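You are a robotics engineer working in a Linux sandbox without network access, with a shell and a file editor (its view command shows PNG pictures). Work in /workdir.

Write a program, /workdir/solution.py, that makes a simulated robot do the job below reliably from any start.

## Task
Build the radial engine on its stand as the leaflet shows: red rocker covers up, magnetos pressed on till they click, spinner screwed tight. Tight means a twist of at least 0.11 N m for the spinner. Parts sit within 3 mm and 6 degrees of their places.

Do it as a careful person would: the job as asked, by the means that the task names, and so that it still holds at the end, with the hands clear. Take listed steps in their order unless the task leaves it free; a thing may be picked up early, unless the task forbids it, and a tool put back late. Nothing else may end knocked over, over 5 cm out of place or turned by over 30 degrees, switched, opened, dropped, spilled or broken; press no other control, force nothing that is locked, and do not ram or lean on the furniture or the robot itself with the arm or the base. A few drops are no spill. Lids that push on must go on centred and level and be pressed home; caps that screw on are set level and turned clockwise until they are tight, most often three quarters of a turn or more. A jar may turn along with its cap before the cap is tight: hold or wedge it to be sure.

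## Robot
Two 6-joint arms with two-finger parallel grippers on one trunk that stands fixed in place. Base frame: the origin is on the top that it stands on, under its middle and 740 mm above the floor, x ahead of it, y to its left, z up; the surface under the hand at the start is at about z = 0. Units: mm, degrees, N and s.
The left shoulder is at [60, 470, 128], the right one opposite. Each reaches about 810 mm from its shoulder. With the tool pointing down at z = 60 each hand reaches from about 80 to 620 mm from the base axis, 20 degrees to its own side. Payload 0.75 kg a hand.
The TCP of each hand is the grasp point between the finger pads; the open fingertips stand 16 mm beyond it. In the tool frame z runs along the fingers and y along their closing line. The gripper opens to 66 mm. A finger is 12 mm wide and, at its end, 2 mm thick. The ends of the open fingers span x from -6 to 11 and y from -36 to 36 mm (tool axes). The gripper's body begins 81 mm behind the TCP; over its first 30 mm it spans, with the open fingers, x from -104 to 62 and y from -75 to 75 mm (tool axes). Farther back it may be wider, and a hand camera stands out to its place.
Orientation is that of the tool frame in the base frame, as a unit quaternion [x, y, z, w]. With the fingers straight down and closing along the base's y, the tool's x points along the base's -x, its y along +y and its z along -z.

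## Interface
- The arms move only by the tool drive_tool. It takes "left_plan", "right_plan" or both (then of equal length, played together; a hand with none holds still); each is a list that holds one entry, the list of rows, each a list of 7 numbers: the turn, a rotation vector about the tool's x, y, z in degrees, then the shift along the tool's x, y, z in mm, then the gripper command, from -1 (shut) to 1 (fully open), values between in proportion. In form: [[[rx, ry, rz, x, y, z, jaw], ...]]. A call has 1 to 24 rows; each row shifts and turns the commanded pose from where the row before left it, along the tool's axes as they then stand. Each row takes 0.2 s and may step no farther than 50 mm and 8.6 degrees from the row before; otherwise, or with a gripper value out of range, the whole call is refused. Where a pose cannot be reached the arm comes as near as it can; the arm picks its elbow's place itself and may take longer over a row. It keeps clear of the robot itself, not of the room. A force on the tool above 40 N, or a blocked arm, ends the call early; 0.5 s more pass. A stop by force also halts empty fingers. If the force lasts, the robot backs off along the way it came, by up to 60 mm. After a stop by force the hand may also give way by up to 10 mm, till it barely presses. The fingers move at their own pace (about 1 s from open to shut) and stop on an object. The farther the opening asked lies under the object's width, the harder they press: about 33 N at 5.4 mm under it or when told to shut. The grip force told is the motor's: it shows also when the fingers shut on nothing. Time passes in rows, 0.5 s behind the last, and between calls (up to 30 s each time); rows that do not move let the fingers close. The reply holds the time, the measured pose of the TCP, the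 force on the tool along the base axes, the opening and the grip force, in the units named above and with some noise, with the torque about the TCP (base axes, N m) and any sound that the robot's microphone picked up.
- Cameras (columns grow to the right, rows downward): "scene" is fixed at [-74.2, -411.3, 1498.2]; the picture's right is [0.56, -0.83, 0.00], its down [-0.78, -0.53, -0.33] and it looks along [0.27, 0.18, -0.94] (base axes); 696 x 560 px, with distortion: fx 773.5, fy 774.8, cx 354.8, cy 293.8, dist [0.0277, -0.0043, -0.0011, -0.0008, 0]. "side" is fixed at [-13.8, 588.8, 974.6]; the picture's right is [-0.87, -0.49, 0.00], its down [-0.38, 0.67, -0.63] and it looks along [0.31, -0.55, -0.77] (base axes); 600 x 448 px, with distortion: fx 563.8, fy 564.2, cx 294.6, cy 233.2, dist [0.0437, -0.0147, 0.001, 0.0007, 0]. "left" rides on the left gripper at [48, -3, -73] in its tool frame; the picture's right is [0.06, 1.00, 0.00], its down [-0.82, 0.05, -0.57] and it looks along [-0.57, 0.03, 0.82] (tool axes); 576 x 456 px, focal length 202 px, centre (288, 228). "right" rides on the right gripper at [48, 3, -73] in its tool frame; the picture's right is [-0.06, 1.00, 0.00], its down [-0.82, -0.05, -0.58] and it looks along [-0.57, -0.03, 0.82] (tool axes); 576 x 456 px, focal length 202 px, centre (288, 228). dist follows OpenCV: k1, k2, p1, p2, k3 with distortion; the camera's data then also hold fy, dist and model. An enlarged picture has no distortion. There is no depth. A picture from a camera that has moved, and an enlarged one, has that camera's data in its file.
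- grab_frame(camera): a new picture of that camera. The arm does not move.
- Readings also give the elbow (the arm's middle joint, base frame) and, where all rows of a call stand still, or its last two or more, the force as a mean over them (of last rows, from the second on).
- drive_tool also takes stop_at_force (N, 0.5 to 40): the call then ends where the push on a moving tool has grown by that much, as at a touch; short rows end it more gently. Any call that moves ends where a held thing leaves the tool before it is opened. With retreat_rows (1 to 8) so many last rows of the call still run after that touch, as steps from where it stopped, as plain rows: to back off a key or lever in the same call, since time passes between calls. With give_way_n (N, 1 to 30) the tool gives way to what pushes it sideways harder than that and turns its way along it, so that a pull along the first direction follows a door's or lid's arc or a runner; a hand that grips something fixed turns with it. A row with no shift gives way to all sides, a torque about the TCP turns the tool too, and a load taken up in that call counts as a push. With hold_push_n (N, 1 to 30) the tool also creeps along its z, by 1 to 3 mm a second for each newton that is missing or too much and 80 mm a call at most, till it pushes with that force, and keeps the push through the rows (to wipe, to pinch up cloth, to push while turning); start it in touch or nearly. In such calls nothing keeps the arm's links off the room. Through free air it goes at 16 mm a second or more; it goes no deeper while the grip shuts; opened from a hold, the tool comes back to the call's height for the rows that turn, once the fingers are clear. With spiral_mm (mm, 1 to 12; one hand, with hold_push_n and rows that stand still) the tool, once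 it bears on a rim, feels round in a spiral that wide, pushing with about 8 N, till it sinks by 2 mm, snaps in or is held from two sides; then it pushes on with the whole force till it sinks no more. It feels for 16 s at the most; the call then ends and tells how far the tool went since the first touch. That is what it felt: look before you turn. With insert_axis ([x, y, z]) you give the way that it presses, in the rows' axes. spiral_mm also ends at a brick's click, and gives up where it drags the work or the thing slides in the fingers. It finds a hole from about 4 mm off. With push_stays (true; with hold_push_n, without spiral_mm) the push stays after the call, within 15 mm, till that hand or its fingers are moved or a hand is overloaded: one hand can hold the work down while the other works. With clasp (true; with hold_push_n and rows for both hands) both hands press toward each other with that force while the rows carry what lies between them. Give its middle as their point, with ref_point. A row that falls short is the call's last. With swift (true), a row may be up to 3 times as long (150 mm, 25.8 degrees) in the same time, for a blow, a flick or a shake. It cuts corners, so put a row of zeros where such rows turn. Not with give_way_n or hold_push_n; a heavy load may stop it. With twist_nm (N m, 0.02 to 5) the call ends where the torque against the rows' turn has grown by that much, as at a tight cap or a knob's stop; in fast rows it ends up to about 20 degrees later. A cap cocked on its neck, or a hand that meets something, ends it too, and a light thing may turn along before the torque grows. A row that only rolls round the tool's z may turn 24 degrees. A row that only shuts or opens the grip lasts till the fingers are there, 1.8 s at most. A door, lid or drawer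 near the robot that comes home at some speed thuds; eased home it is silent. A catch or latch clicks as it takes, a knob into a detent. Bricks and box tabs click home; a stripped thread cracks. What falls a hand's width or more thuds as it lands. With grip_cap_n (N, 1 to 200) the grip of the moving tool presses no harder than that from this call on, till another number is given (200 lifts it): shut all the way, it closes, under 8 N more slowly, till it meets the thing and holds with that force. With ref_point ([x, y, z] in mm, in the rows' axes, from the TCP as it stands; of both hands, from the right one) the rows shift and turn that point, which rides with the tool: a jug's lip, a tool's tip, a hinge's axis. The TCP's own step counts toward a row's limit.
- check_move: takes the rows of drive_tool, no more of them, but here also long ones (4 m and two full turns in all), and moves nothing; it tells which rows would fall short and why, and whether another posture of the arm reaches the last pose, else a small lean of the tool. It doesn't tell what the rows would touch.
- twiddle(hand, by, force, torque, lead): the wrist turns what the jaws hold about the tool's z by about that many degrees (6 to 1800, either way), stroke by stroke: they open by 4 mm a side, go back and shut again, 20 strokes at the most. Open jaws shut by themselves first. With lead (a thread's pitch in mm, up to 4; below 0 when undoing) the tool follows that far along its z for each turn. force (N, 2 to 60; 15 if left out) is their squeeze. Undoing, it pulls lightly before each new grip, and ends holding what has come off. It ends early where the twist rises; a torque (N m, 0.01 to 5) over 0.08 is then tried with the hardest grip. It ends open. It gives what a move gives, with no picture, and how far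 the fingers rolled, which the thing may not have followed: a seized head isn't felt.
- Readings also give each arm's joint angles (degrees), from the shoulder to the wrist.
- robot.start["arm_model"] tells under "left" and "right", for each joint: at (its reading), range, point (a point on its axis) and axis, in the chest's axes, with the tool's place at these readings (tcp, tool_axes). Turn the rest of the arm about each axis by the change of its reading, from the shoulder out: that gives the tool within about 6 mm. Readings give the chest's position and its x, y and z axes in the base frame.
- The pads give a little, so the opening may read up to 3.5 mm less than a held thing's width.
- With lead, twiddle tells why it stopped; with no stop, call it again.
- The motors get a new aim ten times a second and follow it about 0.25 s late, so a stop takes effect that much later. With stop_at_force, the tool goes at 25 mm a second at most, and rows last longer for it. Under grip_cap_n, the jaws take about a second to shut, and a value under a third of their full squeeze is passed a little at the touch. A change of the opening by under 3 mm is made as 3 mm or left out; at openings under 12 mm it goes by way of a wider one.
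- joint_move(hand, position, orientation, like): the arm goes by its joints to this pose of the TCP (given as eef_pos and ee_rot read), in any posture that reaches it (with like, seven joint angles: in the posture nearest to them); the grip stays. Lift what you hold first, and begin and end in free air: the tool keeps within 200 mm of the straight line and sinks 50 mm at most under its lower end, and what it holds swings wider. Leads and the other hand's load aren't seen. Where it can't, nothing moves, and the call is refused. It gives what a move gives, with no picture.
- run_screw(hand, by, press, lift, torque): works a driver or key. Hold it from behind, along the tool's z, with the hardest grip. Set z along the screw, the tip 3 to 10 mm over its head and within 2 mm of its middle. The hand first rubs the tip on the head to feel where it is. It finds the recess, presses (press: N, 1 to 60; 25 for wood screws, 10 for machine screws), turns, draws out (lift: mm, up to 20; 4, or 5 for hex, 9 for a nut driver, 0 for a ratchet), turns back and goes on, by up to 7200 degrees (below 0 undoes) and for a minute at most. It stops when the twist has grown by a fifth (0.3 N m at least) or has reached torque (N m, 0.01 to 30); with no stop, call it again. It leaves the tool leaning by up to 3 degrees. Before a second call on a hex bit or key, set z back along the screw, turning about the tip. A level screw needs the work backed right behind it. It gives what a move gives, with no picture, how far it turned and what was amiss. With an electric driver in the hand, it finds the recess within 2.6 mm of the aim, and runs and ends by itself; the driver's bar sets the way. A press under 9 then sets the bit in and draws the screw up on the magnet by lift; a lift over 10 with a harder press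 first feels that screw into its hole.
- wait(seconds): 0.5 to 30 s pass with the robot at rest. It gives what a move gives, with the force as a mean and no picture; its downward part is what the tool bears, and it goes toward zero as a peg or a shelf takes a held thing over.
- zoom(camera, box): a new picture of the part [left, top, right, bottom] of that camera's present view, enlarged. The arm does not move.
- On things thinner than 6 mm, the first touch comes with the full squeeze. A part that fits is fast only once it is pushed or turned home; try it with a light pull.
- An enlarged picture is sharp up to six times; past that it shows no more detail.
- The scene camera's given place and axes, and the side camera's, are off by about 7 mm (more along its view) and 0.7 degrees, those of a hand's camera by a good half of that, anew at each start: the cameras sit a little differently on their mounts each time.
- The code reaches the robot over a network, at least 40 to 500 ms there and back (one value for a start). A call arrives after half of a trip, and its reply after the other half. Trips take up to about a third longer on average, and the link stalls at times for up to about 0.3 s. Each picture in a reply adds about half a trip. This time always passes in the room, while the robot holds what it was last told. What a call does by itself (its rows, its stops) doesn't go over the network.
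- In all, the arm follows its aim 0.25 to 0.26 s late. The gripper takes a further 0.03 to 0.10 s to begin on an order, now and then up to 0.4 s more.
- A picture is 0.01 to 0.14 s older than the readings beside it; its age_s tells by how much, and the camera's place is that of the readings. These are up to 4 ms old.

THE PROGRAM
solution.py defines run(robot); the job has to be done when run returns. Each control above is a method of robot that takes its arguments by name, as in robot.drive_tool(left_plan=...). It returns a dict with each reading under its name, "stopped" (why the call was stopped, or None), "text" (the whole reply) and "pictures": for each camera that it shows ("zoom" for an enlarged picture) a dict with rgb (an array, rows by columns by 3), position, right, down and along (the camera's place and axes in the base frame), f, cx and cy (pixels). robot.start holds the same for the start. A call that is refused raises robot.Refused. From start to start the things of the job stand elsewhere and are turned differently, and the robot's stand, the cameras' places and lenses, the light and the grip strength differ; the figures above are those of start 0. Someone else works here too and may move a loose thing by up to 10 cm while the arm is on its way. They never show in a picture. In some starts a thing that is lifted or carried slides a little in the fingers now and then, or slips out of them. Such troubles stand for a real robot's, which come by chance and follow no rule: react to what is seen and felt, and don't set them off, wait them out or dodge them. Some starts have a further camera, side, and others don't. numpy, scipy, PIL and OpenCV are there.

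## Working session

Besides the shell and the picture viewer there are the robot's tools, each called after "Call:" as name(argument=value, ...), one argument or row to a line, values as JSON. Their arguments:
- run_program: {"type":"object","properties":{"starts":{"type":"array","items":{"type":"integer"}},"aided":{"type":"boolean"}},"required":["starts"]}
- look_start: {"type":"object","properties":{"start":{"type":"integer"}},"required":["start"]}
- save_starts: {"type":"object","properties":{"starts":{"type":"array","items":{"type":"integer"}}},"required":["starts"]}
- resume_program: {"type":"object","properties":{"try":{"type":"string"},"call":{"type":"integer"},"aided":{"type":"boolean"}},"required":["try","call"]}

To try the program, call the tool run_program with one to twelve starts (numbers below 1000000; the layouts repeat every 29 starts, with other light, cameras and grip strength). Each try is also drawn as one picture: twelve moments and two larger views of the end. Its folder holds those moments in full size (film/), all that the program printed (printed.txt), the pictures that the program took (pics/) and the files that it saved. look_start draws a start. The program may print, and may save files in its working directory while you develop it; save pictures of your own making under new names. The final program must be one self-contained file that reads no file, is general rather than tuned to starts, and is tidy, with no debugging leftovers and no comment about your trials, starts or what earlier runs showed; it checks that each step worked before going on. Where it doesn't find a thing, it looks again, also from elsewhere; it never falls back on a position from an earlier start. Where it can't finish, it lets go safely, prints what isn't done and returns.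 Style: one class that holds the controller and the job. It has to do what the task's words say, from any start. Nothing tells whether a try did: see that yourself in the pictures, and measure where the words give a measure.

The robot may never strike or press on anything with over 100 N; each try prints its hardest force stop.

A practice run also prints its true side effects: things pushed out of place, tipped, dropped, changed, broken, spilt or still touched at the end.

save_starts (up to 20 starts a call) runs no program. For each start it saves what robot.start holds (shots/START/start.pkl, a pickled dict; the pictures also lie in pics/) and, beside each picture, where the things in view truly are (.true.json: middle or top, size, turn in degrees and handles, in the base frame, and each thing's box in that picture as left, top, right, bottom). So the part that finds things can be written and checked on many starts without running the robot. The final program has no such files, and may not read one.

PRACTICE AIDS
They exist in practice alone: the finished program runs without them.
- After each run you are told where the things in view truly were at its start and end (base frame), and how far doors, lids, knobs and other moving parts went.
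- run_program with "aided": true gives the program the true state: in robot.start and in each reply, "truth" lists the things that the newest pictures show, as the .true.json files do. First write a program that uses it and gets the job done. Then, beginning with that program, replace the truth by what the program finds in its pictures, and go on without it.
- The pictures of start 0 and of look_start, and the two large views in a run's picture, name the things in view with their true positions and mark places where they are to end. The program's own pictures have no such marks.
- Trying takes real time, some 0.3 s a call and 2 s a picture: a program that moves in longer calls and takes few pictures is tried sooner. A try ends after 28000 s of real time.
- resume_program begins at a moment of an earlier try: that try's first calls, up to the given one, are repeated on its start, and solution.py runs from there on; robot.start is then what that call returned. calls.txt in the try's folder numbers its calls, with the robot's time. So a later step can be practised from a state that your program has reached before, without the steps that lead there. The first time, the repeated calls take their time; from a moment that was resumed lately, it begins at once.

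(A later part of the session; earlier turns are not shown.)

```bash
cd /workdir; cat src/g_job.py
```

```text
    # ------------------------------------------------------------ taking and setting down

    def pick(self, arm, part, plan):
        arm.opening, grip = plan.opening, plan.grip
        self.tried += [self.pose(part) @ grip, self.seat_pose(plan.seat) @ grip]
        self.travel(arm, shift(z=HOVER) @ self.pose(part) @ grip)
        for height, margin in ((HOVER, 14), (22, 4)):
            if height < HOVER:
                self.go(arm, shift(z=height) @ self.pose(part) @ grip, pace=15)
            if not self.look(arm, [part], margin)[0]:
                self.lose(part, "is not where it was")
        if self.posture(arm, self.pose(part) @ grip) is None:
            raise Stuck(f"the {part.kind} takes another hold")
        if not any(self.lower(arm, self.pose(part) @ grip, PAD, height, 6) for height in (0, 1, 2)):
            raise Stuck(f"the fingers do not come down to the {part.kind}")
        if self.reading(arm, "ft_force")[2] > DRAG:
            self.rest(arm)
        self.set_jaws(arm, 0)
        if abs(self.reading(arm, "grip_width") - part.traits.width + 1) > 4:
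            self.lose(part, "did not come well between the fingers")
        place = self.pose(part)
        self.put(part, arm, inverse(self.tool_pose(arm)) @ place, self.play(part, 1, 0.7, 1.5, 2))
        arm.held = part
        if place[2, 3] > ON_ENGINE:
            self.rise(arm, SHAFT_TOP + 15 - place[2, 3], 5)
            self.renew_aim(arm)
        else:
            self.spots = [shift(*place[:3, 3]) @ turn("z", heading(place))] + self.spots_away_from(place)
            self.rise(arm, 25, 10, free=True)
        self.look(arm, [part])

    def spots_away_from(self, place):
        """Other places on the mats from which parts were taken, the latest first."""
        return [spot for spot in self.spots if np.linalg.norm((spot - place)[:2, 3]) > 10]

    def over_seat(self, part, seat, offset):
        """The tool's pose that has the held part this far from its seat, in the seat's axes."""
        return self.seat_pose(seat) @ shift(*offset) @ inverse(self.own_pose(part))

    def offset(self, part, seat):
        return moved(inverse(self.seat_pose(seat)) @ self.pose(part), seat.point) - seat.point

    def is_home(self, part, seat, within):
        pose = inverse(self.seat_pose(seat)) @ self.pose(part)
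        return (np.linalg.norm(self.offset(part, seat)) < within and (seat.guided or lean(pose) < 5)
                and (part.traits.round or abs(heading(pose)) < 4.5))

    def inspect(self, arm, part, spot):
        """Measures the held part over a free spot, where it stands out well."""
        self.travel(arm, shift(z=25) @ spot @ inverse(self.own_pose(part)))
        self.loosen(part, self.play(part, 1, 1, 2, 2))
        self.look(arm, [part])

    def set_down(self, arm, part, spot):
        self.inspect(arm, part, spot)
        self.lower(arm, spot @ inverse(self.own_pose(part)), self.own_pose(part)[:3, 3], -8, 3, push=3)
        self.rest(arm)
        pose = self.pose(part)
        self.set_jaws(arm, part.traits.width + 14)
        lying = shift(*pose[:2, 3], spot[2, 3]) @ turn("z", heading(pose))
        self.put(part, None, lying, self.play(part, 5, 0.3, 0.2, 4))
        self.rise(arm, HOVER, 12)

    def lay_back(self, arm, part):
        """Sets the held part down where it came from or where another has lain, turned as the arm needs it."""
        for home, spin in itertools.product(self.spots, (0, -15, 15, -30, 30, -60, 60, -90, 90, 180)):
            spot = home @ turn("z", spin)
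            tool = spot @ inverse(self.own_pose(part))
            unmoved = home is self.spots[0] and spin == 0
            if self.reaches(arm, tool, 40, 2) and (unmoved or self.gaps(part, spot).min() > 8):
                self.set_down(arm, part, spot)
                return
        raise Stuck(f"there is no place to lay the {part.kind}")

    def plan_relay(self, arm, part, seat):
        """The best way for this hand to lay a part where another has lain, for the right hand to take it; or None."""
        spots, best = self.spots_away_from(self.pose(part)), None
        for spot in sorted(spots, key=lambda spot: max(distance(arm, spot), distance(self.right, spot)))[:4]:
            for spins in [ROUND] if part.traits.round else [[spin] for spin in range(0, 360, 45)]:
                first = self.plan(arm, part, self.pose(part), seat_on(None, spot, gate(10), spins=spins))
                clear = first and self.gaps(part, first.seat.pose).min() > 10
                second = clear and self.plan(self.right, part, first.seat.pose, seat)
                if second and (best is None or first.cost + second.cost < best.cost):
                    best = Record(cost=first.cost + second.cost, arm=arm, plan=first)
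            if best and best.cost < RELAY_COST:
                break
        return best

    def easiest_pair(self, parts, seats):
        """Which of several like parts goes to which seat next: one that sits badly, then near parts and far seats."""
        def cost(pair):
            part, seat = pair
            plan = self.plan(self.right, part, self.pose(part), seat)
            return ((min(plan.cost, 50) if plan else 60) - 100 * (self.pose(part)[2, 3] > ON_ENGINE)
                    + distance(self.right, self.pose(part)) / 100 - distance(self.right, self.seat_pose(seat)) / 10)

        return min(((part, seat) for part in parts for seat in seats), key=cost)

    def take(self, part, seat):
        """Gets a part into the right hand, laying it elsewhere first if that is much easier. Returns the plan."""
        plan = self.plan(self.right, part, self.pose(part), seat)
        if plan is None or plan.cost > RELAY_COST:
            self.withdraw()
            relay = self.plan_relay(self.left, part, seat) or self.plan_relay(self.right, part, seat)
            if relay and (plan is None or relay.cost < plan.cost - 3):
                self.pick(relay.arm, part, relay.plan)
                self.set_down(relay.arm, part, relay.plan.seat.pose)
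                self.park(self.left)
                plan = self.plan(self.right, part, self.pose(part), seat)
        if plan is None:
            self.stand_found = False
            self.lose(part, "is out of reach")
        self.pick(self.right, part, plan)
        return plan

    # ------------------------------------------------------------ fitting a part to the engine

    def look_at_engine(self, arm):
        """Measures the stand, and the topmost of the large parts on its shaft. False if they should show, but don't."""
        self.loosen(self.stand, spread(0.4, 0.01, 0.01, 0.25))
        fitted = {part.kind: part for part in self.fitted()}
        topmost = [fitted[kind] for kind in ("propeller", "nose", "cover") if kind in fitted][:1]
        matches = self.look(arm, [self.stand] + topmost)
        return any(matches) or all(match is None for match in matches)

    def check_engine(self, arm):
        self.stand_found = self.look_at_engine(arm)
        if not self.stand_found:
            raise Stuck("the stand is not where it was")

    def lookout(self, arm, tool):
        """A pose turned like this one, from which the camera looks down on the engine past what the hand holds."""
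        high = self.aloft(arm, tool, HIGH)
        eye, sight = moved(high, arm.mount[:3, 3]), high[:3, :3] @ [-0.1, 0, 1]
        seen = eye + sight * (WALL_TOP - eye[2]) / sight[2]
        return self.aloft(arm, shift(*self.pose(self.stand)[:2, 3] - seen[:2]) @ high, HIGH)

    def slid_since(self, part, before):
        """How far the held part has shifted at the pads, and pitched between them, since it lay so in the tool."""
        change = untwist(shift(*-PAD) @ self.own_pose(part) @ inverse(before) @ shift(*PAD))
        return np.array([np.linalg.norm(change[:3]), abs(np.degrees(change[4]))])

    def sink(self, arm, part, seat, height, stride, aside=None, push=4.0):
        """Lowers the held part to a height over its seat; it may find its own way unless an offset is given."""
        goal = self.over_seat(part, seat, (*((0, 0) if aside is None else aside), 0))
        point = moved(self.own_pose(part), seat.point)
        return self.lower(arm, goal, point, height, stride, 0.5 if aside is None else 0, push)

    def pass_gates(self, arm, part, seat, boldness, across):
        for entry in seat.gates:
            entered = self.offset(part, seat)[2] < entry.top - 1
            aside = None if entry.aside is None else np.multiply(entry.aside, 0 if entered else boldness) + (0, across)
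            if entry is not seat.gates[0] and not self.sink(arm, part, seat, entry.top + 3, 7):
                return
            if entry is not seat.gates[0] and aside is not None and self.offset(part, seat)[2] > entry.passed:
                point = moved(self.own_pose(part), seat.point)
                miss = self.miss(arm, self.over_seat(part, seat, (*aside, 0)), point)
                self.steer(arm, miss * [0.8, 0.8, 0, 0, 0, 0], point)
            if not self.sink(arm, part, seat, entry.passed, 2.2, aside, entry.push):
                return
        if self.sink(arm, part, seat, 4, 5 if seat.guided else 3.5, push=min(4, seat.push)):
            self.sink(arm, part, seat, -0.3, 2.5, push=seat.push)

    def slide_on(self, arm, part, seat):
        """Takes a guided part down to its seat, feeling for the way where it is blocked. True once it is home."""
        for _ in range(4):
            self.pass_gates(arm, part, seat, 1, 0)
            height = self.offset(part, seat)[2]
            if height < 1.5 or self.clicked:
                return True
            self.press(arm, 5, spiral_mm=2)
            self.look(arm, [part])
            if self.offset(part, seat)[2] > height - 1:
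                break
        return self.offset(part, seat)[2] < 2.2

    def ease_in(self, arm, part, seat):
        """Takes any other part down to its seat. Where it catches, it eases off and tries more to either side."""
        before, across = self.own_pose(part), 0
        for attempt in range(4):
            self.pass_gates(arm, part, seat, 1 + 0.5 * attempt, across)
            across = -np.copysign(0.7, across or self.offset(part, seat)[1])
            self.rest(arm)
            self.look(arm, [part])
            if self.is_home(part, seat, 2.2):
                return True
            if (self.slid_since(part, before) > (1.5, 3)).any():
                break
        return False

    def insert(self, arm, part, plan):
        """Brings the held part onto its seat. False where that takes a new hold."""
        seat, first, blocked = plan.seat, plan.seat.gates[0], 0
        if part.traits.round:
            seat.pose = seat.pose @ turn("z", heading(plan.grip @ self.own_pose(part)))
        for _ in range(6):
            if blocked == 3 or (self.slid_since(part, inverse(plan.grip)) > (6, 11)).any():
                break
            if not blocked:
                self.travel(arm, self.lookout(arm, self.over_seat(part, seat, (0, 0, first.top + 20))))
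                self.check_engine(arm)
            self.travel(arm, self.over_seat(part, seat, (*first.aside, first.top + 20)))
            self.go(arm, self.over_seat(part, seat, (*first.aside, first.top + 12)), pace=5)
            before = self.own_pose(part)
            self.loosen(part, self.play(part, 0.3, 0.3, 0.5, 0.5))
            self.look(arm, [part])
            if (self.slid_since(part, before) > (1.5, 3)).any():
                self.inspect(arm, part, self.spots[0])
                continue
            self.check_engine(arm)
            self.clicked = False
            if (self.slide_on if seat.guided else self.ease_in)(arm, part, seat):
                return True
            blocked += 1
            self.rise(arm, first.top + 20 - self.offset(part, seat)[2], 5)
            self.renew_aim(arm)
        return False

    def press_till_click(self, arm):
        for force in (15, 24, 30):
            if not self.clicked:
                self.press(arm, force)
        if not self.clicked:
            raise Stuck("the magneto does not click")

    def take_as_seated(self, part, seat):
        self.put(part, self.stand, inverse(self.pose(self.stand)) @ self.seat_pose(seat), self.play(part, 0.5, 1, 1, 2))

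    def release(self, arm, part, seat):
        """Lets go of a part that was felt to be home."""
        self.rest(arm)
        self.set_jaws(arm, part.traits.width + 7)
        self.take_as_seated(part, seat)
        self.rise(arm, 20, 8)
        self.renew_aim(arm)

    def check_seat(self, arm, part, seat):
        """Looks at a part that was let go, and while in doubt afresh from higher up and from aside.
        One that is only ever seen off its seat counts as loose again."""
        astray = None
        for view in ("near", "higher", "aside"):
            if view == "higher":
                self.rise(arm, 20, 8)
                self.renew_aim(arm)
            self.look_at_engine(arm)
            self.take_as_seated(part, seat)
            if self.shows(part, 8) if view == "aside" else self.look(arm, [part])[0]:
                if self.is_home(part, seat, 4 if seat.guided else 2.5):
                    return
                astray = self.pose(part)
        if astray is not None:
            self.put(part, None, astray, self.play(part, 1, 2, 1, 2))
            raise Stuck(f"the {part.kind} does not sit well")

    # ------------------------------------------------------------ the spinner

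    def wind(self, arm):
        """Rolls the wrist clockwise as far as it goes, slowly where the twist rises. True once it meets a firm stop."""
        careful, strained = 0, 0
        while arm.joints[5] < 150 or (careful and arm.joints[5] < 168):
            poses = [arm.aim @ turn("z", angle) for angle in ((2.5,) if careful else (8, 16, 24))]
            ran = self.drive(arm, poses, **({} if careful else {"twist_nm": 0.1}))
            arm.aim_joints = self.solve(arm, arm.aim, arm.joints)
            self.twists.append(self.reading(arm, "wrist_torque")[2])
            rise = self.twists[-1] - np.median(self.twists)
            strained = strained + 1 if rise > TIGHT else 0
            if strained >= 3 or (strained == 2 and rise > 2 * TIGHT):
                return True
            careful = 8 if not ran or rise > TIGHT / 2 else max(0, careful - 1)
        return False

    def screw_on(self, arm, part, seat):
        """Turns the spinner, which stands on its thread, stroke by stroke till it is tight."""
        for _ in range(7):
            self.release(arm, part, seat)
            arm.opening = part.traits.width + 14
            self.move_joints(arm, [np.r_[arm.joints[:5], -165]], 20, True)
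            self.look_at_engine(arm)
            centre = self.seat_pose(seat)[:3, 3] + [0, 0, 0.5]
            grip = turn("z", heading(self.tool_pose(arm)) + 180) @ part.traits.holds[0][0]
            self.lower(arm, shift(*centre) @ grip, PAD, 0, 4)
            self.set_jaws(arm, 0)
            if self.wind(arm):
                return
        raise Stuck("the spinner does not come tight")

    # ------------------------------------------------------------ the job

    def steps(self):
        """The leaflet: each kind of part with its seats."""
        def on_shaft(height, *gates, hollow=0, spins=ROUND):
            top = SHAFT_TOP - height - hollow
            return [seat_on(stand, shift(z=height), gate(top, min(18, top - 3)), *gates, spins=spins)]

        stand = self.stand
        yield "ring", [seat_on(stand, shift(z=34.2), gate(7), guided=False)]
        yield "drum", on_shaft(46)
        yield "cylinder", [seat_on(stand, turn("z", angle) @ shift(58, 0, 48), gate(20, 1.3, (1.4, 0), 2.5),
                                   gate(15.8, 4.8, (-0.5, 0), 2.5), spins=[0], point=(-22, 0, 6), push=3, guided=False)
                           for angle in NOTCHES]
        yield "cover", on_shaft(69.3, gate(15, 4, None, 6), spins=[0])
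        cover = next(part for part in self.fitted() if part.kind == "cover")
        yield "magneto", [seat_on(stand, turn("z", angle) @ shift(DOWEL_RADIUS, 0, 81), gate(12), push=12)
                          for angle in DOWELS]
        yield "planet", [seat_on(cover, turn("z", angle) @ shift(PIN_RADIUS, 0, 19), gate(12)) for angle in PINS]
        yield "sun", on_shaft(88, gate(12, aside=None))
        yield "nose", on_shaft(88, gate(12, aside=None), hollow=23.7)
        yield "propeller", on_shaft(120, spins=(0, 180))
        yield "spinner", [seat_on(stand, shift(z=140.5), gate(9.5, 5))]

    def fit(self, part, seat):
        arm = self.right
        plan = self.take(part, seat)
        if not self.insert(arm, part, plan):
            raise Stuck(f"the {part.kind} does not go on in this hold")
        if part.kind == "magneto":
            self.press_till_click(arm)
        if part.kind == "spinner":
            self.screw_on(arm, part, plan.seat)
        self.release(arm, part, plan.seat)
        if part.kind not in ("magneto", "spinner"):
            self.check_seat(arm, part, plan.seat)

    def free_hands(self):
        """Lays what the hands hold back where it came from, and opens them."""
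        for arm in (self.left, self.right):
            if arm.held:
                self.lay_back(arm, arm.held)
            elif arm.opening == 0:
                self.set_jaws(arm, self.reading(arm, "grip_width") + 14)

    def persist(self, step, attempts):
        """Does a step with free hands, and again after each mishap. Returns what the step does."""
        for left in reversed(range(attempts)):
            try:
                self.free_hands()
                return step()
            except (Stuck, self.robot.Refused) as mishap:
                if not left:
                    raise Stuck(str(mishap)) from mishap
                print(f"Trying again: {mishap}.")

    def fit_one(self, kind, seats):
        """Fits a part of this kind to one of these seats. Returns the seats that are left."""
        if not self.stand_found:
            self.find_stand()
        parts = self.loose_parts(kind, seats)
        self.park(self.left)
        part, seat = self.easiest_pair(parts, seats)
        self.fit(part, seat)
        self.tried = []
        return [other for other in seats if other is not seat]

    def prepare(self):
        if not self.stand:
            for arm in (self.right, self.left):
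                self.calibrate_camera(arm)
        if not self.stand_found:
            self.find_stand()
        self.find_parts()
        places = np.array([self.pose(part)[:2, 3] for part in self.parts])
        self.area = Record(front=places[:, 0].max() + 25,
                           right=min(places[:, 1].min() - 15, self.right.pivots[0][1] - 125))

    def withdraw(self):
        for arm in (self.left, self.right):
            self.park(arm)

    def build(self):
        undone = [kind for kind in KINDS if kind != "stand"]
        try:
            self.persist(self.prepare, 2)
            for kind, seats in self.steps():
                while seats:
                    seats = self.persist(functools.partial(self.fit_one, kind, seats), 7)
                undone.remove(kind)
            print("The engine is built.")
        except Stuck as trouble:
            print(f"Giving up: {trouble}. Not done: {', '.join(undone)}.")
        try:
            self.persist(self.withdraw, 3)
        except Stuck as trouble:
            print(f"The hands are not clear: {trouble}.")


def run(robot):
    EngineBuilder(robot).build()
```

```bash
cd /workdir; cat src/f_plan.py
```

```text
    # ------------------------------------------------------------ choosing a hold

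    def obstacles(self, place, without):
        """Points on the other parts and on the robot's own feet and trunk, near a place."""
        foot = lathe([(105, 10)] + [(70, z) for z in range(30, 200, 15)])
        points = np.vstack([moved(self.pose(part), part.shape.cloud) for part in self.parts if part is not without]
                           + [foot + [*arm.pivots[0][:2], 0] for arm in (self.left, self.right)]
                           + [lathe([(30, z) for z in range(0, 300, 15)])])
        return points[np.hypot(*(points[:, :2] - place[:2, 3]).T) < 230]

    def gaps(self, part, pose):
        """How far the points of a part that lay so would be from other things."""
        return KDTree(np.vstack([self.obstacles(pose, part), [0, 0, 0]])).query(moved(pose, part.shape.cloud))[0]

    def hand_cost(self, tool, solids, points):
        """Grows as the hand nears other things or stands out beyond the place of work; infinite where it would hit."""
        x, y, z = moved(tool, np.vstack([corners for corners, _ in solids])).T
        local, gap = moved(inverse(tool), points[points[:, 2] > z.min() - 0.5]), 12.0
        for corners, faces in solids:
            near = local[((local > corners.min(0) - gap) & (local < corners.max(0) + gap)).all(1)]
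            if len(near):
                gap = min(gap, (near @ faces[:, :3].T + faces[:, 3]).max(1).min())
        beyond = np.array([(x - z / 2).max() - self.area.front, self.area.right - y.min()]).clip(0)
        return np.inf if gap < 0.5 else 5 / (gap + 0.5) + ((beyond / 10) ** 2).sum()

    def reaches(self, arm, tool, headroom, margin=4):
        return all(self.posture(arm, shift(z=height) @ tool, margin=margin) is not None for height in (0, headroom))

    def body_cost(self, arm, tool):
        """Near the robot's feet, asks how much nearer and lower the hand could come. Infinite if hardly at all."""
        inward = min((np.r_[foot - tool[:2, 3], 0] for foot in (arm.pivots[0][:2], np.zeros(2))), key=np.linalg.norm)
        if np.linalg.norm(inward) > 240:
            return 0
        for margin, cost in ((9, 0), (4, 1.5)):
            joints = self.posture(arm, shift(*(inward / np.linalg.norm(inward) - [0, 0, 1]) * margin) @ tool)
            if joints is not None:
                rows = self.rows(arm, self.path(arm, arm.aim_joints, joints, 6)[1:])
                if "fall short" not in self.robot.check_move(**{arm.name + "_plan": [rows]})["text"]:
                    return cost
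        return np.inf

    def setback_cost(self, tool):
        """Grows once more than one attempt at this step has failed with the tool much like this."""
        alike = sum(np.exp(-(difference(other, tool, 40, 0.35) ** 2).sum()) for other in self.tried)
        return 2 * max(0, alike - 1)

    def best_spin(self, arm, grip, limit, place, spins, solids, points, headroom):
        """Cost and angle of the best way to turn a hold about the upright axis of a place, if under the limit."""
        tools, best = {spin: place @ turn("z", spin) @ grip for spin in spins}, (limit, 0)
        costs = {spin: self.hand_cost(tool, solids, points) + self.setback_cost(tool) for spin, tool in tools.items()}
        for spin, cost in sorted(costs.items(), key=lambda entry: entry[1]):
            if cost < best[0] and self.reaches(arm, tools[spin], headroom):
                best = min(best, (cost + self.body_cost(arm, tools[spin]), spin))
        return best if best[0] < limit else (np.inf, 0)

    def plan(self, arm, part, here, seat):
        """The best hold and opening to take a part with from here and bring it to a seat, and the seat turned to suit.
        None if there is none."""
        def room(place, spins, spare, headroom):
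            openings = part.traits.width, min(66, part.traits.width + spare)
            solids = [(corners, ConvexHull(corners).equations) for corners in hand_solids(*openings)]
            return place, spins, solids, self.obstacles(place, part), headroom

        starts = {spare: room(here, ROUND if part.traits.round else [0], spare, HOVER) for spare in SPARE_COSTS}
        end = room(self.seat_pose(seat), seat.spins, 7, seat.gates[0].top + 22)
        best, limit = None, np.inf
        for grip, hold_cost in part.traits.holds:
            setting, seat_spin = self.best_spin(arm, grip, limit - hold_cost, *end)
            for spare, start in starts.items():
                cost = hold_cost + setting + SPARE_COSTS[spare]
                taking, spin = self.best_spin(arm, grip, limit - cost, *start) if cost < limit else (np.inf, 0)
                if taking < np.inf:
                    limit = cost + taking
                    best = Record(cost=limit, grip=turn("z", spin) @ grip, opening=min(66, part.traits.width + spare),
                                  seat=Record(**{**vars(seat), "pose": seat.pose @ turn("z", seat_spin - spin)}))
        return best

    def seat_pose(self, seat):
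        return seat.pose if seat.base is None else self.pose(seat.base) @ seat.pose

    # ------------------------------------------------------------ travelling

    def hang(self, arm, tool):
        """How far the fingers, or what they hold, reach below the TCP."""
        points = moved(self.own_pose(arm.held), arm.held.shape.corners) if arm.held else np.zeros((0, 3))
        return -(np.vstack([points, block([-6, 11], [-36, 36], [16])]) @ tool[2, :3]).min()

    def aloft(self, arm, tool, level):
        """A pose over this one that clears the level; drawn in, pushed out or turned where the arm needs that."""
        raised = shift(*tool[:2, 3], max(tool[2, 3], level + self.hang(arm, tool)))
        inward = np.r_[arm.pivots[0][:2] - tool[:2, 3], 0]
        for drawn, spin in itertools.product(sorted(range(-90, 320, 15), key=abs), (0, -5, 5)):
            pose = shift(*inward / np.linalg.norm(inward) * drawn) @ raised @ turn("z", spin) @ frame(tool[:3, :3])
            if self.posture(arm, pose, margin=2) is not None:
                return pose
        raise Stuck("a way is out of reach")

    def climb(self, arm, tool, height):
        """The highest pose that the arm reaches within this height straight over another; a list of one or none."""
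        poses = (shift(z=up) @ tool for up in np.arange(height, 0, -5))
        return list(itertools.islice((pose for pose in poses if self.posture(arm, pose, margin=2) is not None), 1))

    def rise(self, arm, height, pace, free=False):
        for pose in self.climb(arm, self.tool_pose(arm), height):
            self.go(arm, pose, pace=pace, free=free)

    def way_up(self, arm, tool, level):
        """Poses from this one to one that clears the level; straight up as far as that goes."""
        top = self.aloft(arm, tool, level)
        drawn = np.linalg.norm(top[:2, 3] - tool[:2, 3]) > 1
        return (self.climb(arm, tool, top[2, 3] - tool[2, 3]) if drawn else []) + [top]

    def way_across(self, arm, start, end, level):
        """Poses between these two that clear the level: on the joints' shortest way, a long part would dip under it."""
        between = np.linspace(self.posture(arm, start), self.posture(arm, end), 7)[1:-1]
        poses = [self.tool_pose(arm, joints) for joints in between]
        dips = any(pose[2, 3] - self.hang(arm, pose) < level - 3 for pose in poses)
        return [self.aloft(arm, pose, level) for pose in poses] if dips else []

    def travel(self, arm, goal):
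        """Takes the tool to goal, over the engine if that is near the way. The other hand makes room first."""
        self.park(self.left if arm is self.right else self.right)
        self.fly(arm, goal)
        arm.parked = False

    def fly(self, arm, goal):
        start = self.tool_pose(arm)
        if np.abs(difference(start, goal, 25, 0.2)).max() < 1:
            self.go(arm, goal)
            return
        low = [self.posture(arm, self.aloft(arm, pose, LOW)) for pose in (start, goal)]
        way = np.array([pose[:2, 3] for pose in self.path(arm, *low, 20)])
        level = LOW if self.stand_found and np.hypot(*(way - self.pose(self.stand)[:2, 3]).T).min() > 230 else HIGH
        up, down = self.way_up(arm, start, level), self.way_up(arm, goal, level)[::-1]
        self.go(arm, *up, *self.way_across(arm, up[-1], down[0], level), *down, goal)

    def park(self, arm):
        if not arm.parked:
            self.fly(arm, shift(290, -420 * arm.side, 260) @ DOWN)
            arm.parked = True

    # ------------------------------------------------------------ searching

    def overview(self, arm, x, y, yaw):
        """Brings a hand's camera high over a place, or as near as it can come, and maps the colours below."""
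        tool = self.aloft(arm, shift(x, y, 400) @ turn("z", yaw) @ turn("y", 3) @ DOWN @ shift(-48, 0, 73), 0)
        self.travel(arm, tool)
        self.let_wander(arm)
        width = self.robot.start["pictures"][arm.name]["rgb"].shape[1]
        pictures = [self.robot.zoom(camera=arm.name, box=[left, 0, left + width // 2, CLEAR_ROWS])["pictures"]["zoom"]
                    for left in (0, width // 2)]
        return colour_maps(pictures, self.camera_pose(arm))

    def free_cells(self, kind):
        """The cells where the middle of a loose part of this kind could lie. The ring may lie round another part."""
        taken = np.zeros(GRID.shape[:2], np.uint8)
        for part in [] if kind in ("stand", "ring") else self.parts:
            cells = np.round((moved(self.pose(part), part.shape.cloud)[:, :2] - GRID[0, 0]) / CELL).astype(int)
            taken[tuple(cells.clip(0, np.array(taken.shape) - 1).T)] = 1
        free = cv2.distanceTransform(1 - taken, cv2.DIST_L2, 3) > 10 / CELL
        for arm in (self.left, self.right):
            free &= np.linalg.norm(GRID - arm.pivots[0][:2], axis=2) > 125
        return free & (GRID[..., 0] > 90) & (GRID[..., 0] < 540)

    def guesses(self, maps, kind, near, radius):
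        """Poses on the mats where a part of this kind may lie, the likeliest first."""
        headings = [0] if KINDS[kind].round else range(0, 180, 4) if kind == "propeller" else range(0, 360, 8)
        scores, angles = np.array([mark_scores(view, MARKS[kind], headings) for view in maps]).transpose(1, 0, 2, 3)
        best = cv2.GaussianBlur(scores.max(0), (0, 0), 0.8) / (1 + (np.linalg.norm(GRID - near, axis=2) / radius) ** 6)
        for _ in range(COUNTS.get(kind, 1) + 3):
            i, j = np.unravel_index((best * self.free_cells(kind)).argmax(), best.shape)
            if best[i, j] < 0.07:
                return
            yield shift(*GRID[i, j]) @ turn("z", angles[scores[:, i, j].argmax(), i, j])
            best[np.linalg.norm(GRID - GRID[i, j], axis=2) < 16] = 0

    def find_stand(self):
        """Finds the stand by its colours or, if it was moved during the work, with its load round its last place.
        Looks at it from several sides, which also shows the errors of the right arm."""
        stand = self.stand = self.stand or self.new_part("stand", shift())
        stand.shape = make_shape(stand_solids() + [(moved(self.own_pose(part), corners), tone)
                                                   for part in self.fitted() for corners, tone in part.shape.solids])
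        steps = sorted(block([-70, 0, 70], [-70, 0, 70], [0]), key=np.linalg.norm)
        around = [] if self.stand_place is None else [shift(*step) @ self.stand_place for step in steps]
        for x, y in ((300, -220), (380, -260), (230, -200), (300, -400)):
            maps = [self.overview(self.right, x, y, 0)]
            for pose in around or itertools.islice(self.guesses(maps, "stand", (x, y), 400), 1):
                self.put(stand, None, pose, spread(30, 0.3, 0.15, 11))
                if self.look(self.right, [stand], 25)[0]:
                    views = (0, 0, 45), (70, 0, 30), (-40, 15, 25)
                    self.stand_found = all(self.look_at_stand(*view) for view in views)
                    break
            if self.stand_found:
                self.stand_place, stand.shape = self.pose(stand), self.shapes["stand"]
                return
        raise Stuck("the stand is not to be found")

    def look_at_stand(self, yaw, tilt, clearance):
        above = shift(*self.pose(self.stand)[:2, 3], SHAFT_TOP + clearance + 16)
        self.go(self.right, self.aloft(self.right, above @ turn("z", yaw) @ turn("y", -tilt) @ DOWN, 0))
        return self.look(self.right, [self.stand], 12)[0]

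    def shows(self, part, margin):
        """Looks down on a part with an open hand. True if it is about where it is thought to be."""
        place = self.pose(part)[:2, 3]
        for arm, short in itertools.product((self.right, self.left), (30, 80, 130, 180, -20)):
            x, y = place - arm.pivots[0][:2]
            above = shift(*place, SHAFT_TOP + 41) @ turn("z", np.degrees(np.arctan2(y, x))) @ shift(-short) @ DOWN
            if self.reaches(arm, above, 0):
                arm.opening = 66
                with contextlib.suppress(Stuck):
                    self.travel(arm, above)
                    return self.look(arm, [part], margin)[0]
        return False

    def missing(self, kind):
        return COUNTS.get(kind, 1) - sum(part.kind == kind for part in self.parts)

    def search(self, views, near, radius, unevenness):
        """Looks from these places for the parts whose place is not known. They may lie so much off the mats' level."""
        maps = []
        for view in views if any(map(self.missing, MARKS)) else []:
            with contextlib.suppress(Stuck):
                maps.append(self.overview(*view))
        for kind in filter(self.missing, MARKS if maps else []):
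            for pose in self.guesses(maps, kind, near, radius):
                part = self.new_part(kind, shift(z=MAT_TOP) @ pose)
                self.loosen(part, self.play(part, 5, unevenness, unevenness / 2, 8))
                if not self.shows(part, 18) or np.mean(self.gaps(part, self.pose(part)) < 2.5) > 0.15:
                    self.forget(part)
                if not self.missing(kind):
                    break

    def find_parts(self):
        """Searches all over the table for the parts that are missing, and if need be once more from other sides."""
        (x, y), right = self.pose(self.stand)[:2, 3], self.right
        straight = [(right, ahead, y + aside, 0) for ahead, aside in ((235, 120), (400, 60), (400, -240), (235, -240))]
        slanted = [(right, x - 60, y + 170, 40), (right, x + 90, y - 100, 60), (right, x - 40, y - 160, -50),
                   (self.left, x, y + 330, -30)]
        self.search(straight, (x, y), 520, 4 if self.area else 0.3)
        self.search(slanted, (x, y), 650, 4)

    def find_again(self, kind, seats):
        """Seeks a lost part round where it was last, then on a seat there, then everywhere."""
        (x, y), self.last_seen = self.last_seen, None
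        self.search([(self.right, x - 20, np.clip(y, -450, -100), 0)], (x, y), 160, 4)
        for seat in seats:
            if self.missing(kind) and np.linalg.norm(self.seat_pose(seat)[:2, 3] - (x, y)) < 25:
                part = self.new_part(kind, self.seat_pose(seat))
                self.loosen(part, self.play(part, 1, 5, 2, 3))
                if not self.shows(part, 12):
                    self.forget(part)
        self.find_parts()

    def loose_parts(self, kind, seats):
        """The parts of this kind that are still to be fitted."""
        def known():
            return [part for part in self.parts if part.kind == kind and part.bearer is None]

        if self.last_seen is not None:
            self.find_again(kind, seats)
        elif not known():
            self.find_parts()
        if not known():
            raise Stuck(f"no {kind} is to be found")
        return known()
```

```bash
cd /workdir; cat src/e_core.py
```

```text
# ---------------------------------------------------------------- the robot and the job

JOINTS = [0, 1, 3, 4, 5, 6]
FRICTION = np.array([0.13, 0.7, 0.4, 0.2, 0.22, 0.15])
SCATTER = np.array([0.05, 0.1, 0.1, 0.1, 0.1, 0.12])
OFFSETS, SAG, MOUNT, WANDER = (slice(k, k + 6) for k in (0, 6, 12, 18))
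WANDER_SPREAD = spread(0.35, 0.35, 0.1, 0.1)
SLIDE_SPREAD = np.diag(np.r_[4, 1, 4, np.radians([3, 8, 3])] ** 2)
LEAST_STEP = np.r_[0.2, 0.2, 0.6, np.radians([0.2, 0.2, 0.3])]
UPPER_ARM = 306
ASTRAY = 1.5
DRAG = 7
HOVER, LOW, HIGH = 55, 60, SHAFT_TOP + 25
ON_ENGINE = MAT_TOP + 20
RELAY_COST = 8
SPARE_COSTS = {14: 0, 8: 1.5, 4: 4}
TIGHT = 0.13


class EngineBuilder:
    def __init__(self, robot):
        self.robot, self.reply = robot, robot.start
        self.state, self.doubt = np.zeros(0), np.zeros((0, 0))
        self.shapes = {kind: make_shape(entry.solids()) for kind, entry in KINDS.items()}
        self.finger_shapes = [make_shape(finger_solids(side)) for side in (-1, 1)]
        self.open_hand = make_shape([(corners + [0, 33 * side, 0], tone)
                                     for side in (-1, 1) for corners, tone in finger_solids(side)])
        self.right, self.left = self.make_arm("right"), self.make_arm("left")
        self.parts, self.stand, self.stand_found, self.stand_place, self.area = [], None, False, None, None
        self.spots, self.last_seen, self.tried, self.twists, self.clicked = [], None, [], [], False

    # ------------------------------------------------------------ kinematics

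    def make_arm(self, name):
        model, chest = self.reply["arm_model"][name], np.array(self.reply["chest position"])
        side = 1 if name == "right" else -1
        across, along = np.array([-0.0603 * side, 0.9982, 0]), np.array([-0.5735, -0.0347 * side, 0.8184])
        axes = np.array(model["axis"])[JOINTS]
        arm = Record(name=name, side=side, zero=np.array(model["at"])[JOINTS], limits=np.array(model["range"])[JOINTS],
                     axes=axes / np.linalg.norm(axes, axis=1)[:, None], pivots=np.array(model["point"])[JOINTS] + chest,
                     tool=frame(squared_up(model["tool_axes"]), model["tcp"] + chest),
                     mount=frame(squared_up([across, np.cross(along, across), along]), (47.8, 2.9 * side, -72.3)),
                     lag_doubt=np.array([np.diag([0.3, 0.25 * friction]) ** 2 for friction in FRICTION]),
                     lag=np.c_[np.zeros(6), FRICTION], ways=np.zeros(6), opening=66.0, held=None, parked=False)
        arm.slots = self.new_slots(np.diag(np.r_[[0.7, 1.2, 1.5, 2, 2, 2], [0, 0.8, 0.8, 1, 1, 0], 2.5, 2.5, 4,
                                                 np.radians([0.35] * 3), np.sqrt(WANDER_SPREAD.diagonal())]) ** 2)
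        self.read_joints(arm)
        arm.aim, arm.aim_joints, arm.last_look = self.forward(arm, arm.joints)[0], arm.joints, arm.joints
        return arm

    def forward(self, arm, joints):
        """The tool's pose as it would read at these joint angles, and its Jacobian for each degree."""
        pose, axes, pivots = np.eye(4), np.empty((6, 3)), np.empty((6, 3))
        for k in range(6):
            axes[k], pivots[k] = pose[:3, :3] @ arm.axes[k], moved(pose, arm.pivots[k])
            rotation = cv2.Rodrigues(arm.axes[k] * np.radians(joints[k] - arm.zero[k]))[0]
            pose = pose @ frame(rotation, arm.pivots[k] - rotation @ arm.pivots[k])
        pose = pose @ arm.tool
        return pose, np.radians(np.c_[np.cross(axes, pose[:3, 3] - pivots), axes].T)

    def solve(self, arm, goal, joints, pose_at=None):
        """The joint angles near these that bring the tool to goal, or None."""
        for _ in range(25):
            pose, jacobian = self.forward(arm, joints)
            if pose_at:
                pose = pose_at(arm, joints)
            step = np.linalg.lstsq(jacobian, lacking(pose, goal), rcond=None)[0]
            joints = joints + step * min(1, 20 / (np.abs(step).max() + 1e-9))
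            if np.abs(step).max() < 0.003:
                return joints
        return None

    def reading(self, arm, name):
        return self.reply[f"{arm.name}_{name}"]

    def read_joints(self, arm):
        pose = frame(Rotation.from_quat(self.reading(arm, "ee_rot")).as_matrix(), self.reading(arm, "eef_pos"))
        told = np.array(self.reading(arm, "joint angles"))[JOINTS]
        solved = self.solve(arm, pose, told)
        arm.joints = told if solved is None else solved

    def posture(self, arm, goal, seed=None, margin=1.0):
        """Joint angles, elbow up or near seed, that truly bring the tool to goal. None if there are none within the
        limits, or if the elbow would swing out behind the shoulder over the table's edge."""
        wrist = moved(goal, [0, 0, -200]) - arm.pivots[1]
        if np.linalg.norm(wrist) > 600 - margin:
            return None
        waist = np.degrees(np.arctan2(wrist[1], wrist[0]))
        elbow_up = np.array([waist, 15, 85, 0, 80, wrapped(waist - heading(goal) + 180)])
        joints = self.solve(arm, goal, elbow_up if seed is None else seed, self.tool_pose)
        if joints is None:
            return None
        if seed is None:
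            joints[5] = wrapped(joints[5])
        within = ((joints > arm.limits[:, 0] + margin) & (joints < arm.limits[:, 1] - margin)).all()
        elbow_out = -arm.side * np.sin(np.radians(joints[0])) * np.sin(np.radians(min(0, joints[1] + 11))) * UPPER_ARM
        return joints if within and elbow_out < 75 - 4 * margin else None

    # ------------------------------------------------------------ the filter

    def new_slots(self, covariance):
        slots = len(self.state) + np.arange(len(covariance))
        self.state = np.r_[self.state, np.zeros(len(covariance))]
        self.doubt = np.pad(self.doubt, (0, len(covariance)))
        self.doubt[np.ix_(slots, slots)] = covariance
        return slots

    def tool_pose(self, arm, joints=None, state=None):
        """Where the tool truly is: the joints have offsets, sag under their load and wander a little."""
        joints = arm.joints if joints is None else joints
        errors = (self.state if state is None else state)[arm.slots]
        load = np.degrees(self.forward(arm, joints)[1][2]) / 500
        return self.forward(arm, joints + errors[OFFSETS] + errors[SAG] * load)[0] @ twist(errors[WANDER])

    def camera_pose(self, arm, state=None):
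        state = self.state if state is None else state
        return self.tool_pose(arm, state=state) @ arm.mount @ twist(state[arm.slots][MOUNT])

    def own_pose(self, part, state=None):
        """A part's pose in the axes of what bears it: the room, a tool or the stand."""
        return part.anchor @ twist((self.state if state is None else state)[part.slots])

    def pose(self, part, state=None):
        own = self.own_pose(part, state)
        if part.bearer is None:
            return own
        if part.bearer is self.stand:
            return self.pose(self.stand, state) @ own
        return self.tool_pose(part.bearer, state=state) @ own

    def new_part(self, kind, pose):
        part = Record(kind=kind, traits=KINDS[kind], shape=self.shapes[kind], slots=self.new_slots(np.zeros((6, 6))),
                      bearer=None, anchor=pose)
        self.parts.append(part)
        return part

    def fitted(self):
        return [part for part in self.parts if part.bearer is self.stand]

    def forget(self, part):
        self.parts = [other for other in self.parts if other is not part]

    def lose(self, part, how):
        """Gives up a part's place, so that it is sought anew."""
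        self.last_seen = self.pose(part)[:2, 3]
        self.forget(part)
        self.left.held = self.right.held = None
        raise Stuck(f"the {part.kind} {how}")

    def put(self, part, bearer, pose, covariance):
        """Forgets what was known of a part's place, and starts anew from this."""
        part.bearer, part.anchor = bearer, pose
        self.state[part.slots] = self.doubt[part.slots] = self.doubt[:, part.slots] = 0
        self.doubt[np.ix_(part.slots, part.slots)] = covariance

    def play(self, part, across, along, tilt, spin):
        """A spread for this part. The spin of a smooth round one is of no account."""
        return spread(across, along, tilt, 0.01 if part.traits.smooth else spin)

    def loosen(self, part, covariance):
        self.doubt[np.ix_(part.slots, part.slots)] += covariance

    def let_wander(self, arm):
        kept = np.exp(-np.abs(arm.joints - arm.last_look).sum() / 25)
        slots, arm.last_look = arm.slots[WANDER], arm.joints
        self.state[slots] *= kept
        self.doubt[slots] *= kept
        self.doubt[:, slots] *= kept
        self.doubt[np.ix_(slots, slots)] += (1 - kept ** 2) * WANDER_SPREAD

    def sensitivity(self, seen_at, slots, state):
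        """How the twist of the pose seen_at(state) changes with these slots of the state."""
        back, gains = inverse(seen_at(state)), np.zeros((6, len(state)))
        for slot in slots:
            nudged = state.copy()
            nudged[slot] += 1e-4
            gains[:, slot] = untwist(back @ seen_at(nudged)) * 1e4
        return gains

    def absorb(self, seen_at, slots, seen, rest, noise):
        """The iterated Kalman update for one fitted pose."""
        state = self.state
        for _ in range(3):
            gains = self.sensitivity(seen_at, slots, state)
            surprise = rest - untwist(inverse(seen) @ seen_at(state)) + gains @ (state - self.state)
            gain = self.doubt @ gains.T @ np.linalg.inv(gains @ self.doubt @ gains.T + noise)
            state = self.state + gain @ surprise
        doubt = self.doubt - gain @ gains @ self.doubt
        self.state, self.doubt = state, (doubt + doubt.T) / 2

    # ------------------------------------------------------------ looking with a hand's camera

    def zoom_on(self, arm, points):
        """An enlarged picture of the hand's camera that holds these points of the room."""
        whole = self.robot.start["pictures"][arm.name]
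        size = np.array(whole["rgb"].shape[1::-1])
        local = moved(inverse(self.camera_pose(arm)), points)
        pixels = project(whole, local[local[:, 2] > 20]).clip(0, size)
        low, high = np.percentile(pixels, (0.5, 99.5), axis=0)
        half = size / 2 * np.clip(((high - low) / size).max(), 1 / 6, 1)
        centre = np.clip((low + high) / 2, half, size - half)
        box = [int(round(v)) for v in np.r_[centre - half, centre + half]]
        return dict(self.robot.zoom(camera=arm.name, box=box)["pictures"]["zoom"])

    def bodies(self, arm, first):
        view = inverse(self.camera_pose(arm))
        tool, half = view @ self.tool_pose(arm), self.reading(arm, "grip_width") / 2
        fingers = [(shape, tool @ shift(y=side * half)) for shape, side in zip(self.finger_shapes, (-1, 1))]
        others = [part for part in self.parts
                  if part is not first and (self.stand_found or part.bearer is not self.stand)]
        return [(part.shape, view @ self.pose(part)) for part in [first] + others] + fingers

    def measure(self, arm, part, picture):
        """Fits a part to a picture, as expected and as if it had been displaced. A match goes into the filter.
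        Tells whether it matched; None if it is hidden."""
        def seen_at(state):
            return inverse(self.camera_pose(arm, state)) @ self.pose(part, state)

        slots = np.r_[arm.slots, part.slots, self.stand.slots if part.bearer is self.stand else []].astype(int)
        expected, bodies = seen_at(self.state), self.bodies(arm, part)
        ray = (inverse(expected)[:3, 3] - part.shape.middle) * part.traits.size_doubt
        floor = spread(0.08, 0.08, 0.06, 0.06)
        floor[:3, :3] += np.outer(ray, ray)
        gains = self.sensitivity(seen_at, slots, self.state)
        prior = gains @ self.doubt @ gains.T + floor
        if part is arm.held:
            displaced = carried_over(inverse(self.own_pose(part)) @ shift(*PAD), SLIDE_SPREAD)
        else:
            displaced = self.play(part, *((6, 0.3, 0.3, 6) if part.bearer is None else (2, 4, 5, 5)))
        displaced = displaced + spread(0, 0, 0, part.traits.twirl)
        fit, other = fit_shape(picture, bodies, prior), fit_shape(picture, bodies, prior + displaced)
        if not fit and not other:
            return None
        score, other_score = (each.score if each else 0 for each in (fit, other))
        if max(score, other_score) < (part.traits.least_score if part.bearer is None else FAINT):
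            return False
        if other and (not fit or other_score > score + max(0.025, 0.3 / np.sqrt(other.count))):
            fit = other
            self.loosen(part, displaced)
        self.absorb(seen_at, slots, expected @ twist(fit.twist), fit.rest, fit.doubt + floor)
        return True

    def look(self, arm, parts, margin=4.0):
        """Measures these parts in one picture. Tells for each whether it was there."""
        self.let_wander(arm)
        points = np.vstack([moved(self.pose(part), part.shape.points[::8]) for part in parts])
        picture = self.zoom_on(arm, np.vstack([points + margin * way for way in block([-1, 1], [-1, 1], [0])]))
        return [self.measure(arm, part, picture) for part in parts]

    def calibrate_camera(self, arm):
        """Finds how the camera sits on the hand, from the open fingers."""
        def seen_at(state):
            return inverse(arm.mount @ twist(state[arm.slots][MOUNT]))

        tips = moved(self.tool_pose(arm), block([-20, 30], [-55, 55], [-10, 25]))
        picture, slots = self.zoom_on(arm, tips), arm.slots[MOUNT]
        gains = self.sensitivity(seen_at, slots, self.state)
        fit = fit_shape(picture, [(self.open_hand, seen_at(self.state))], gains @ self.doubt @ gains.T)
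        if fit and fit.score > 0.3:
            noise = fit.doubt + spread(0.3, 0.3, 0.2, 0.2)
            self.absorb(seen_at, slots, seen_at(self.state) @ twist(fit.twist), fit.rest, noise)

    # ------------------------------------------------------------ moving

    def take_reply(self, reply):
        self.reply = reply
        self.clicked |= any(word in str(reply.get("heard")) for word in ("snap", "click"))
        for arm in (self.right, self.left):
            self.read_joints(arm)
        return not reply["stopped"]

    def rows(self, arm, poses):
        steps = [untwist(inverse(before) @ pose) for before, pose in zip([arm.aim] + poses, poses)]
        return [[float(v) for v in np.r_[np.degrees(step[3:]), step[:3], arm.opening / 33 - 1]] for step in steps]

    def drive(self, arm, poses, **options):
        """Plays these commanded poses, one a row. False if the call was stopped."""
        rows, arm.aim = self.rows(arm, poses), poses[-1]
        for first in range(0, len(rows), 24):
            if not self.take_reply(self.robot.drive_tool(**{arm.name + "_plan": [rows[first:first + 24]]}, **options)):
                self.reset_aim(arm)
                self.check_grip(arm)
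                return False
        self.check_grip(arm)
        return True

    def check_grip(self, arm):
        if arm.held and self.reading(arm, "grip_width") < arm.held.traits.width / 2:
            self.lose(arm.held, "slipped out of the fingers")

    def reset_aim(self, arm):
        arm.aim, arm.aim_joints, arm.ways = self.forward(arm, arm.joints)[0], arm.joints, np.zeros(6)

    def renew_aim(self, arm):
        """Tells the arm outright the pose that rows are reckoned from; a push or a shortfall leaves that uncertain."""
        with contextlib.suppress(self.robot.Refused):
            self.take_reply(self.robot.joint_move(
                hand=arm.name, position=list(arm.aim[:3, 3]), like=self.reading(arm, "joint angles"),
                orientation=list(Rotation.from_matrix(arm.aim[:3, :3]).as_quat())))

    def path(self, arm, start, end, count):
        """Commanded poses from one set of joint angles to another. Up and down, the TCP goes straight."""
        poses = [self.forward(arm, joints)[0] for joints in np.linspace(start, end, count + 1)]
        if np.linalg.norm(poses[-1][:2, 3] - poses[0][:2, 3]) > 60:
            return poses
        places = np.linspace(poses[0][:3, 3], poses[-1][:3, 3], count + 1)
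        return [frame(pose[:3, :3], place) for pose, place in zip(poses, places)]

    def paced_path(self, arm, start, end, pace):
        samples = self.path(arm, start, end, 8)
        steps = np.array([untwist(inverse(before) @ pose) for before, pose in zip(samples, samples[1:])])
        length, angle = np.linalg.norm(steps.reshape(-1, 2, 3), axis=2).max(0)
        rows = max(length / pace, np.degrees(angle) / 7.5)
        return self.path(arm, start, end, max(1, int(np.ceil(8 * rows))))[1:]

    def move_joints(self, arm, targets, pace, free):
        """Moves through these joint angles, leading each joint by what its load and its friction hold back."""
        poses, joints = [], arm.joints
        for target in targets:
            ways = np.sign(target - joints) * (np.abs(target - joints) > 0.02)
            aimed = np.clip(target + arm.lag[:, 0] + ways * arm.lag[:, 1], *(arm.limits + [0.5, -0.5]).T)
            poses += self.paced_path(arm, arm.aim_joints, aimed, pace)
            joints, arm.aim_joints, arm.ways = target, aimed, ways
        start = arm.joints
        if not self.drive(arm, poses):
            raise Stuck("a move was cut short: " + self.reply["stopped"])
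        if free and np.abs(joints - arm.joints).max() > ASTRAY:
            self.renew_aim(arm)
        travel = np.abs(arm.joints - start)[:5].sum()
        arm.lag_doubt += np.outer(SCATTER, [0.5, 0.12])[:, None] ** 2 * np.eye(2) * (0.5 + travel / 2)
        for k in np.nonzero(ways)[0] if free else []:
            row = np.array([1, ways[k]])
            gain = arm.lag_doubt[k] @ row / (row @ arm.lag_doubt[k] @ row + SCATTER[k] ** 2)
            arm.lag[k] += gain * np.clip(joints[k] - arm.joints[k], -0.8, 0.8)
            arm.lag_doubt[k] -= np.outer(gain, row @ arm.lag_doubt[k])
        arm.lag[:, 1] = arm.lag[:, 1].clip(0.3 * FRICTION, 2.5 * FRICTION)

    def go(self, arm, *goals, pace=30.0, free=True):
        """Moves the tool through these true poses. Through free air, that also shows how its joints lag."""
        targets = [arm.joints]
        for goal in goals:
            near = np.abs(difference(self.tool_pose(arm, targets[-1]), goal, 60, 0.2)).max() < 1
            targets.append(self.posture(arm, goal, targets[-1] if near else None))
            if targets[-1] is None:
                raise Stuck("a pose is out of reach")
        self.move_joints(arm, targets[1:], pace, free)

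    def miss(self, arm, goal, point):
        return lacking(self.tool_pose(arm), goal, point)

    def steer(self, arm, step, point):
        """Shifts a point riding with the tool, and turns the tool, a little. A joint turns back only where it pays."""
        pose, jacobian = self.forward(arm, arm.joints)
        jacobian[:3] += np.cross(jacobian[3:].T, pose[:3, :3] @ point).T
        turns = np.linalg.solve(jacobian, step)
        moving = (turns * arm.ways > 0) | (np.linalg.norm(jacobian * turns / LEAST_STEP[:, None], axis=0) > 1)
        aimed = arm.aim_joints + moving * (turns + (np.sign(turns) - arm.ways) * 0.75 * arm.lag[:, 1])
        poses = self.paced_path(arm, arm.aim_joints, aimed, 4)
        arm.aim_joints, arm.ways = aimed, np.where(moving, np.sign(turns), arm.ways)
        return self.drive(arm, poses)

    def lower(self, arm, goal, point, height, stride, slack=0.0, push=4.0):
        """Steers a point riding with the tool down to this height over where goal has it, heeding no sideways miss
        within slack. False where it is blocked: the aim has run ahead by push mm, and more than friction resists."""
        ahead, miss = 0.0, self.miss(arm, goal, point)
        while -miss[2] > height + 0.5:
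            drop = min(stride, max(-miss[2] - height, 1.5)) if ahead < 2.5 else 1.5
            aside = miss[:2] * max(0, 1 - slack / np.linalg.norm(miss[:2]))
            force = self.reading(arm, "ft_force")[2]
            if ahead > push + (0 if force > DRAG else 4) or (ahead > 0 and force > DRAG + 2.5 * push):
                return False
            if not self.steer(arm, np.r_[0.6 * aside, -drop, 0.5 * miss[3:]], point):
                return False
            before, miss = miss, self.miss(arm, goal, point)
            ahead = max(0.0, ahead + drop - 1.1 * max(0.0, miss[2] - before[2]))
        return True

    def rest(self, arm):
        """Aims at where the arm is, so that it no longer presses."""
        joints = arm.joints
        self.move_joints(arm, [joints], 20, False)
        if np.abs(arm.joints - joints).max() > ASTRAY:
            self.renew_aim(arm)

    def press(self, arm, force, **options):
        """Lets the arm push straight down with this force, then rest."""
        lower = self.solve(arm, shift(z=-10) @ self.tool_pose(arm), arm.joints, self.tool_pose)
        way = (inverse(self.forward(arm, arm.joints)[0]) @ self.forward(arm, lower)[0])[:3, 3]
        self.drive(arm, [arm.aim] * 3, hold_push_n=force, insert_axis=list(way / np.linalg.norm(way)), **options)
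        self.reset_aim(arm)

    def set_jaws(self, arm, opening):
        """Works the fingers, which then hold nothing that is known."""
        arm.opening, arm.held = float(np.clip(opening, 0, 66)), None
        self.drive(arm, [arm.aim])
```

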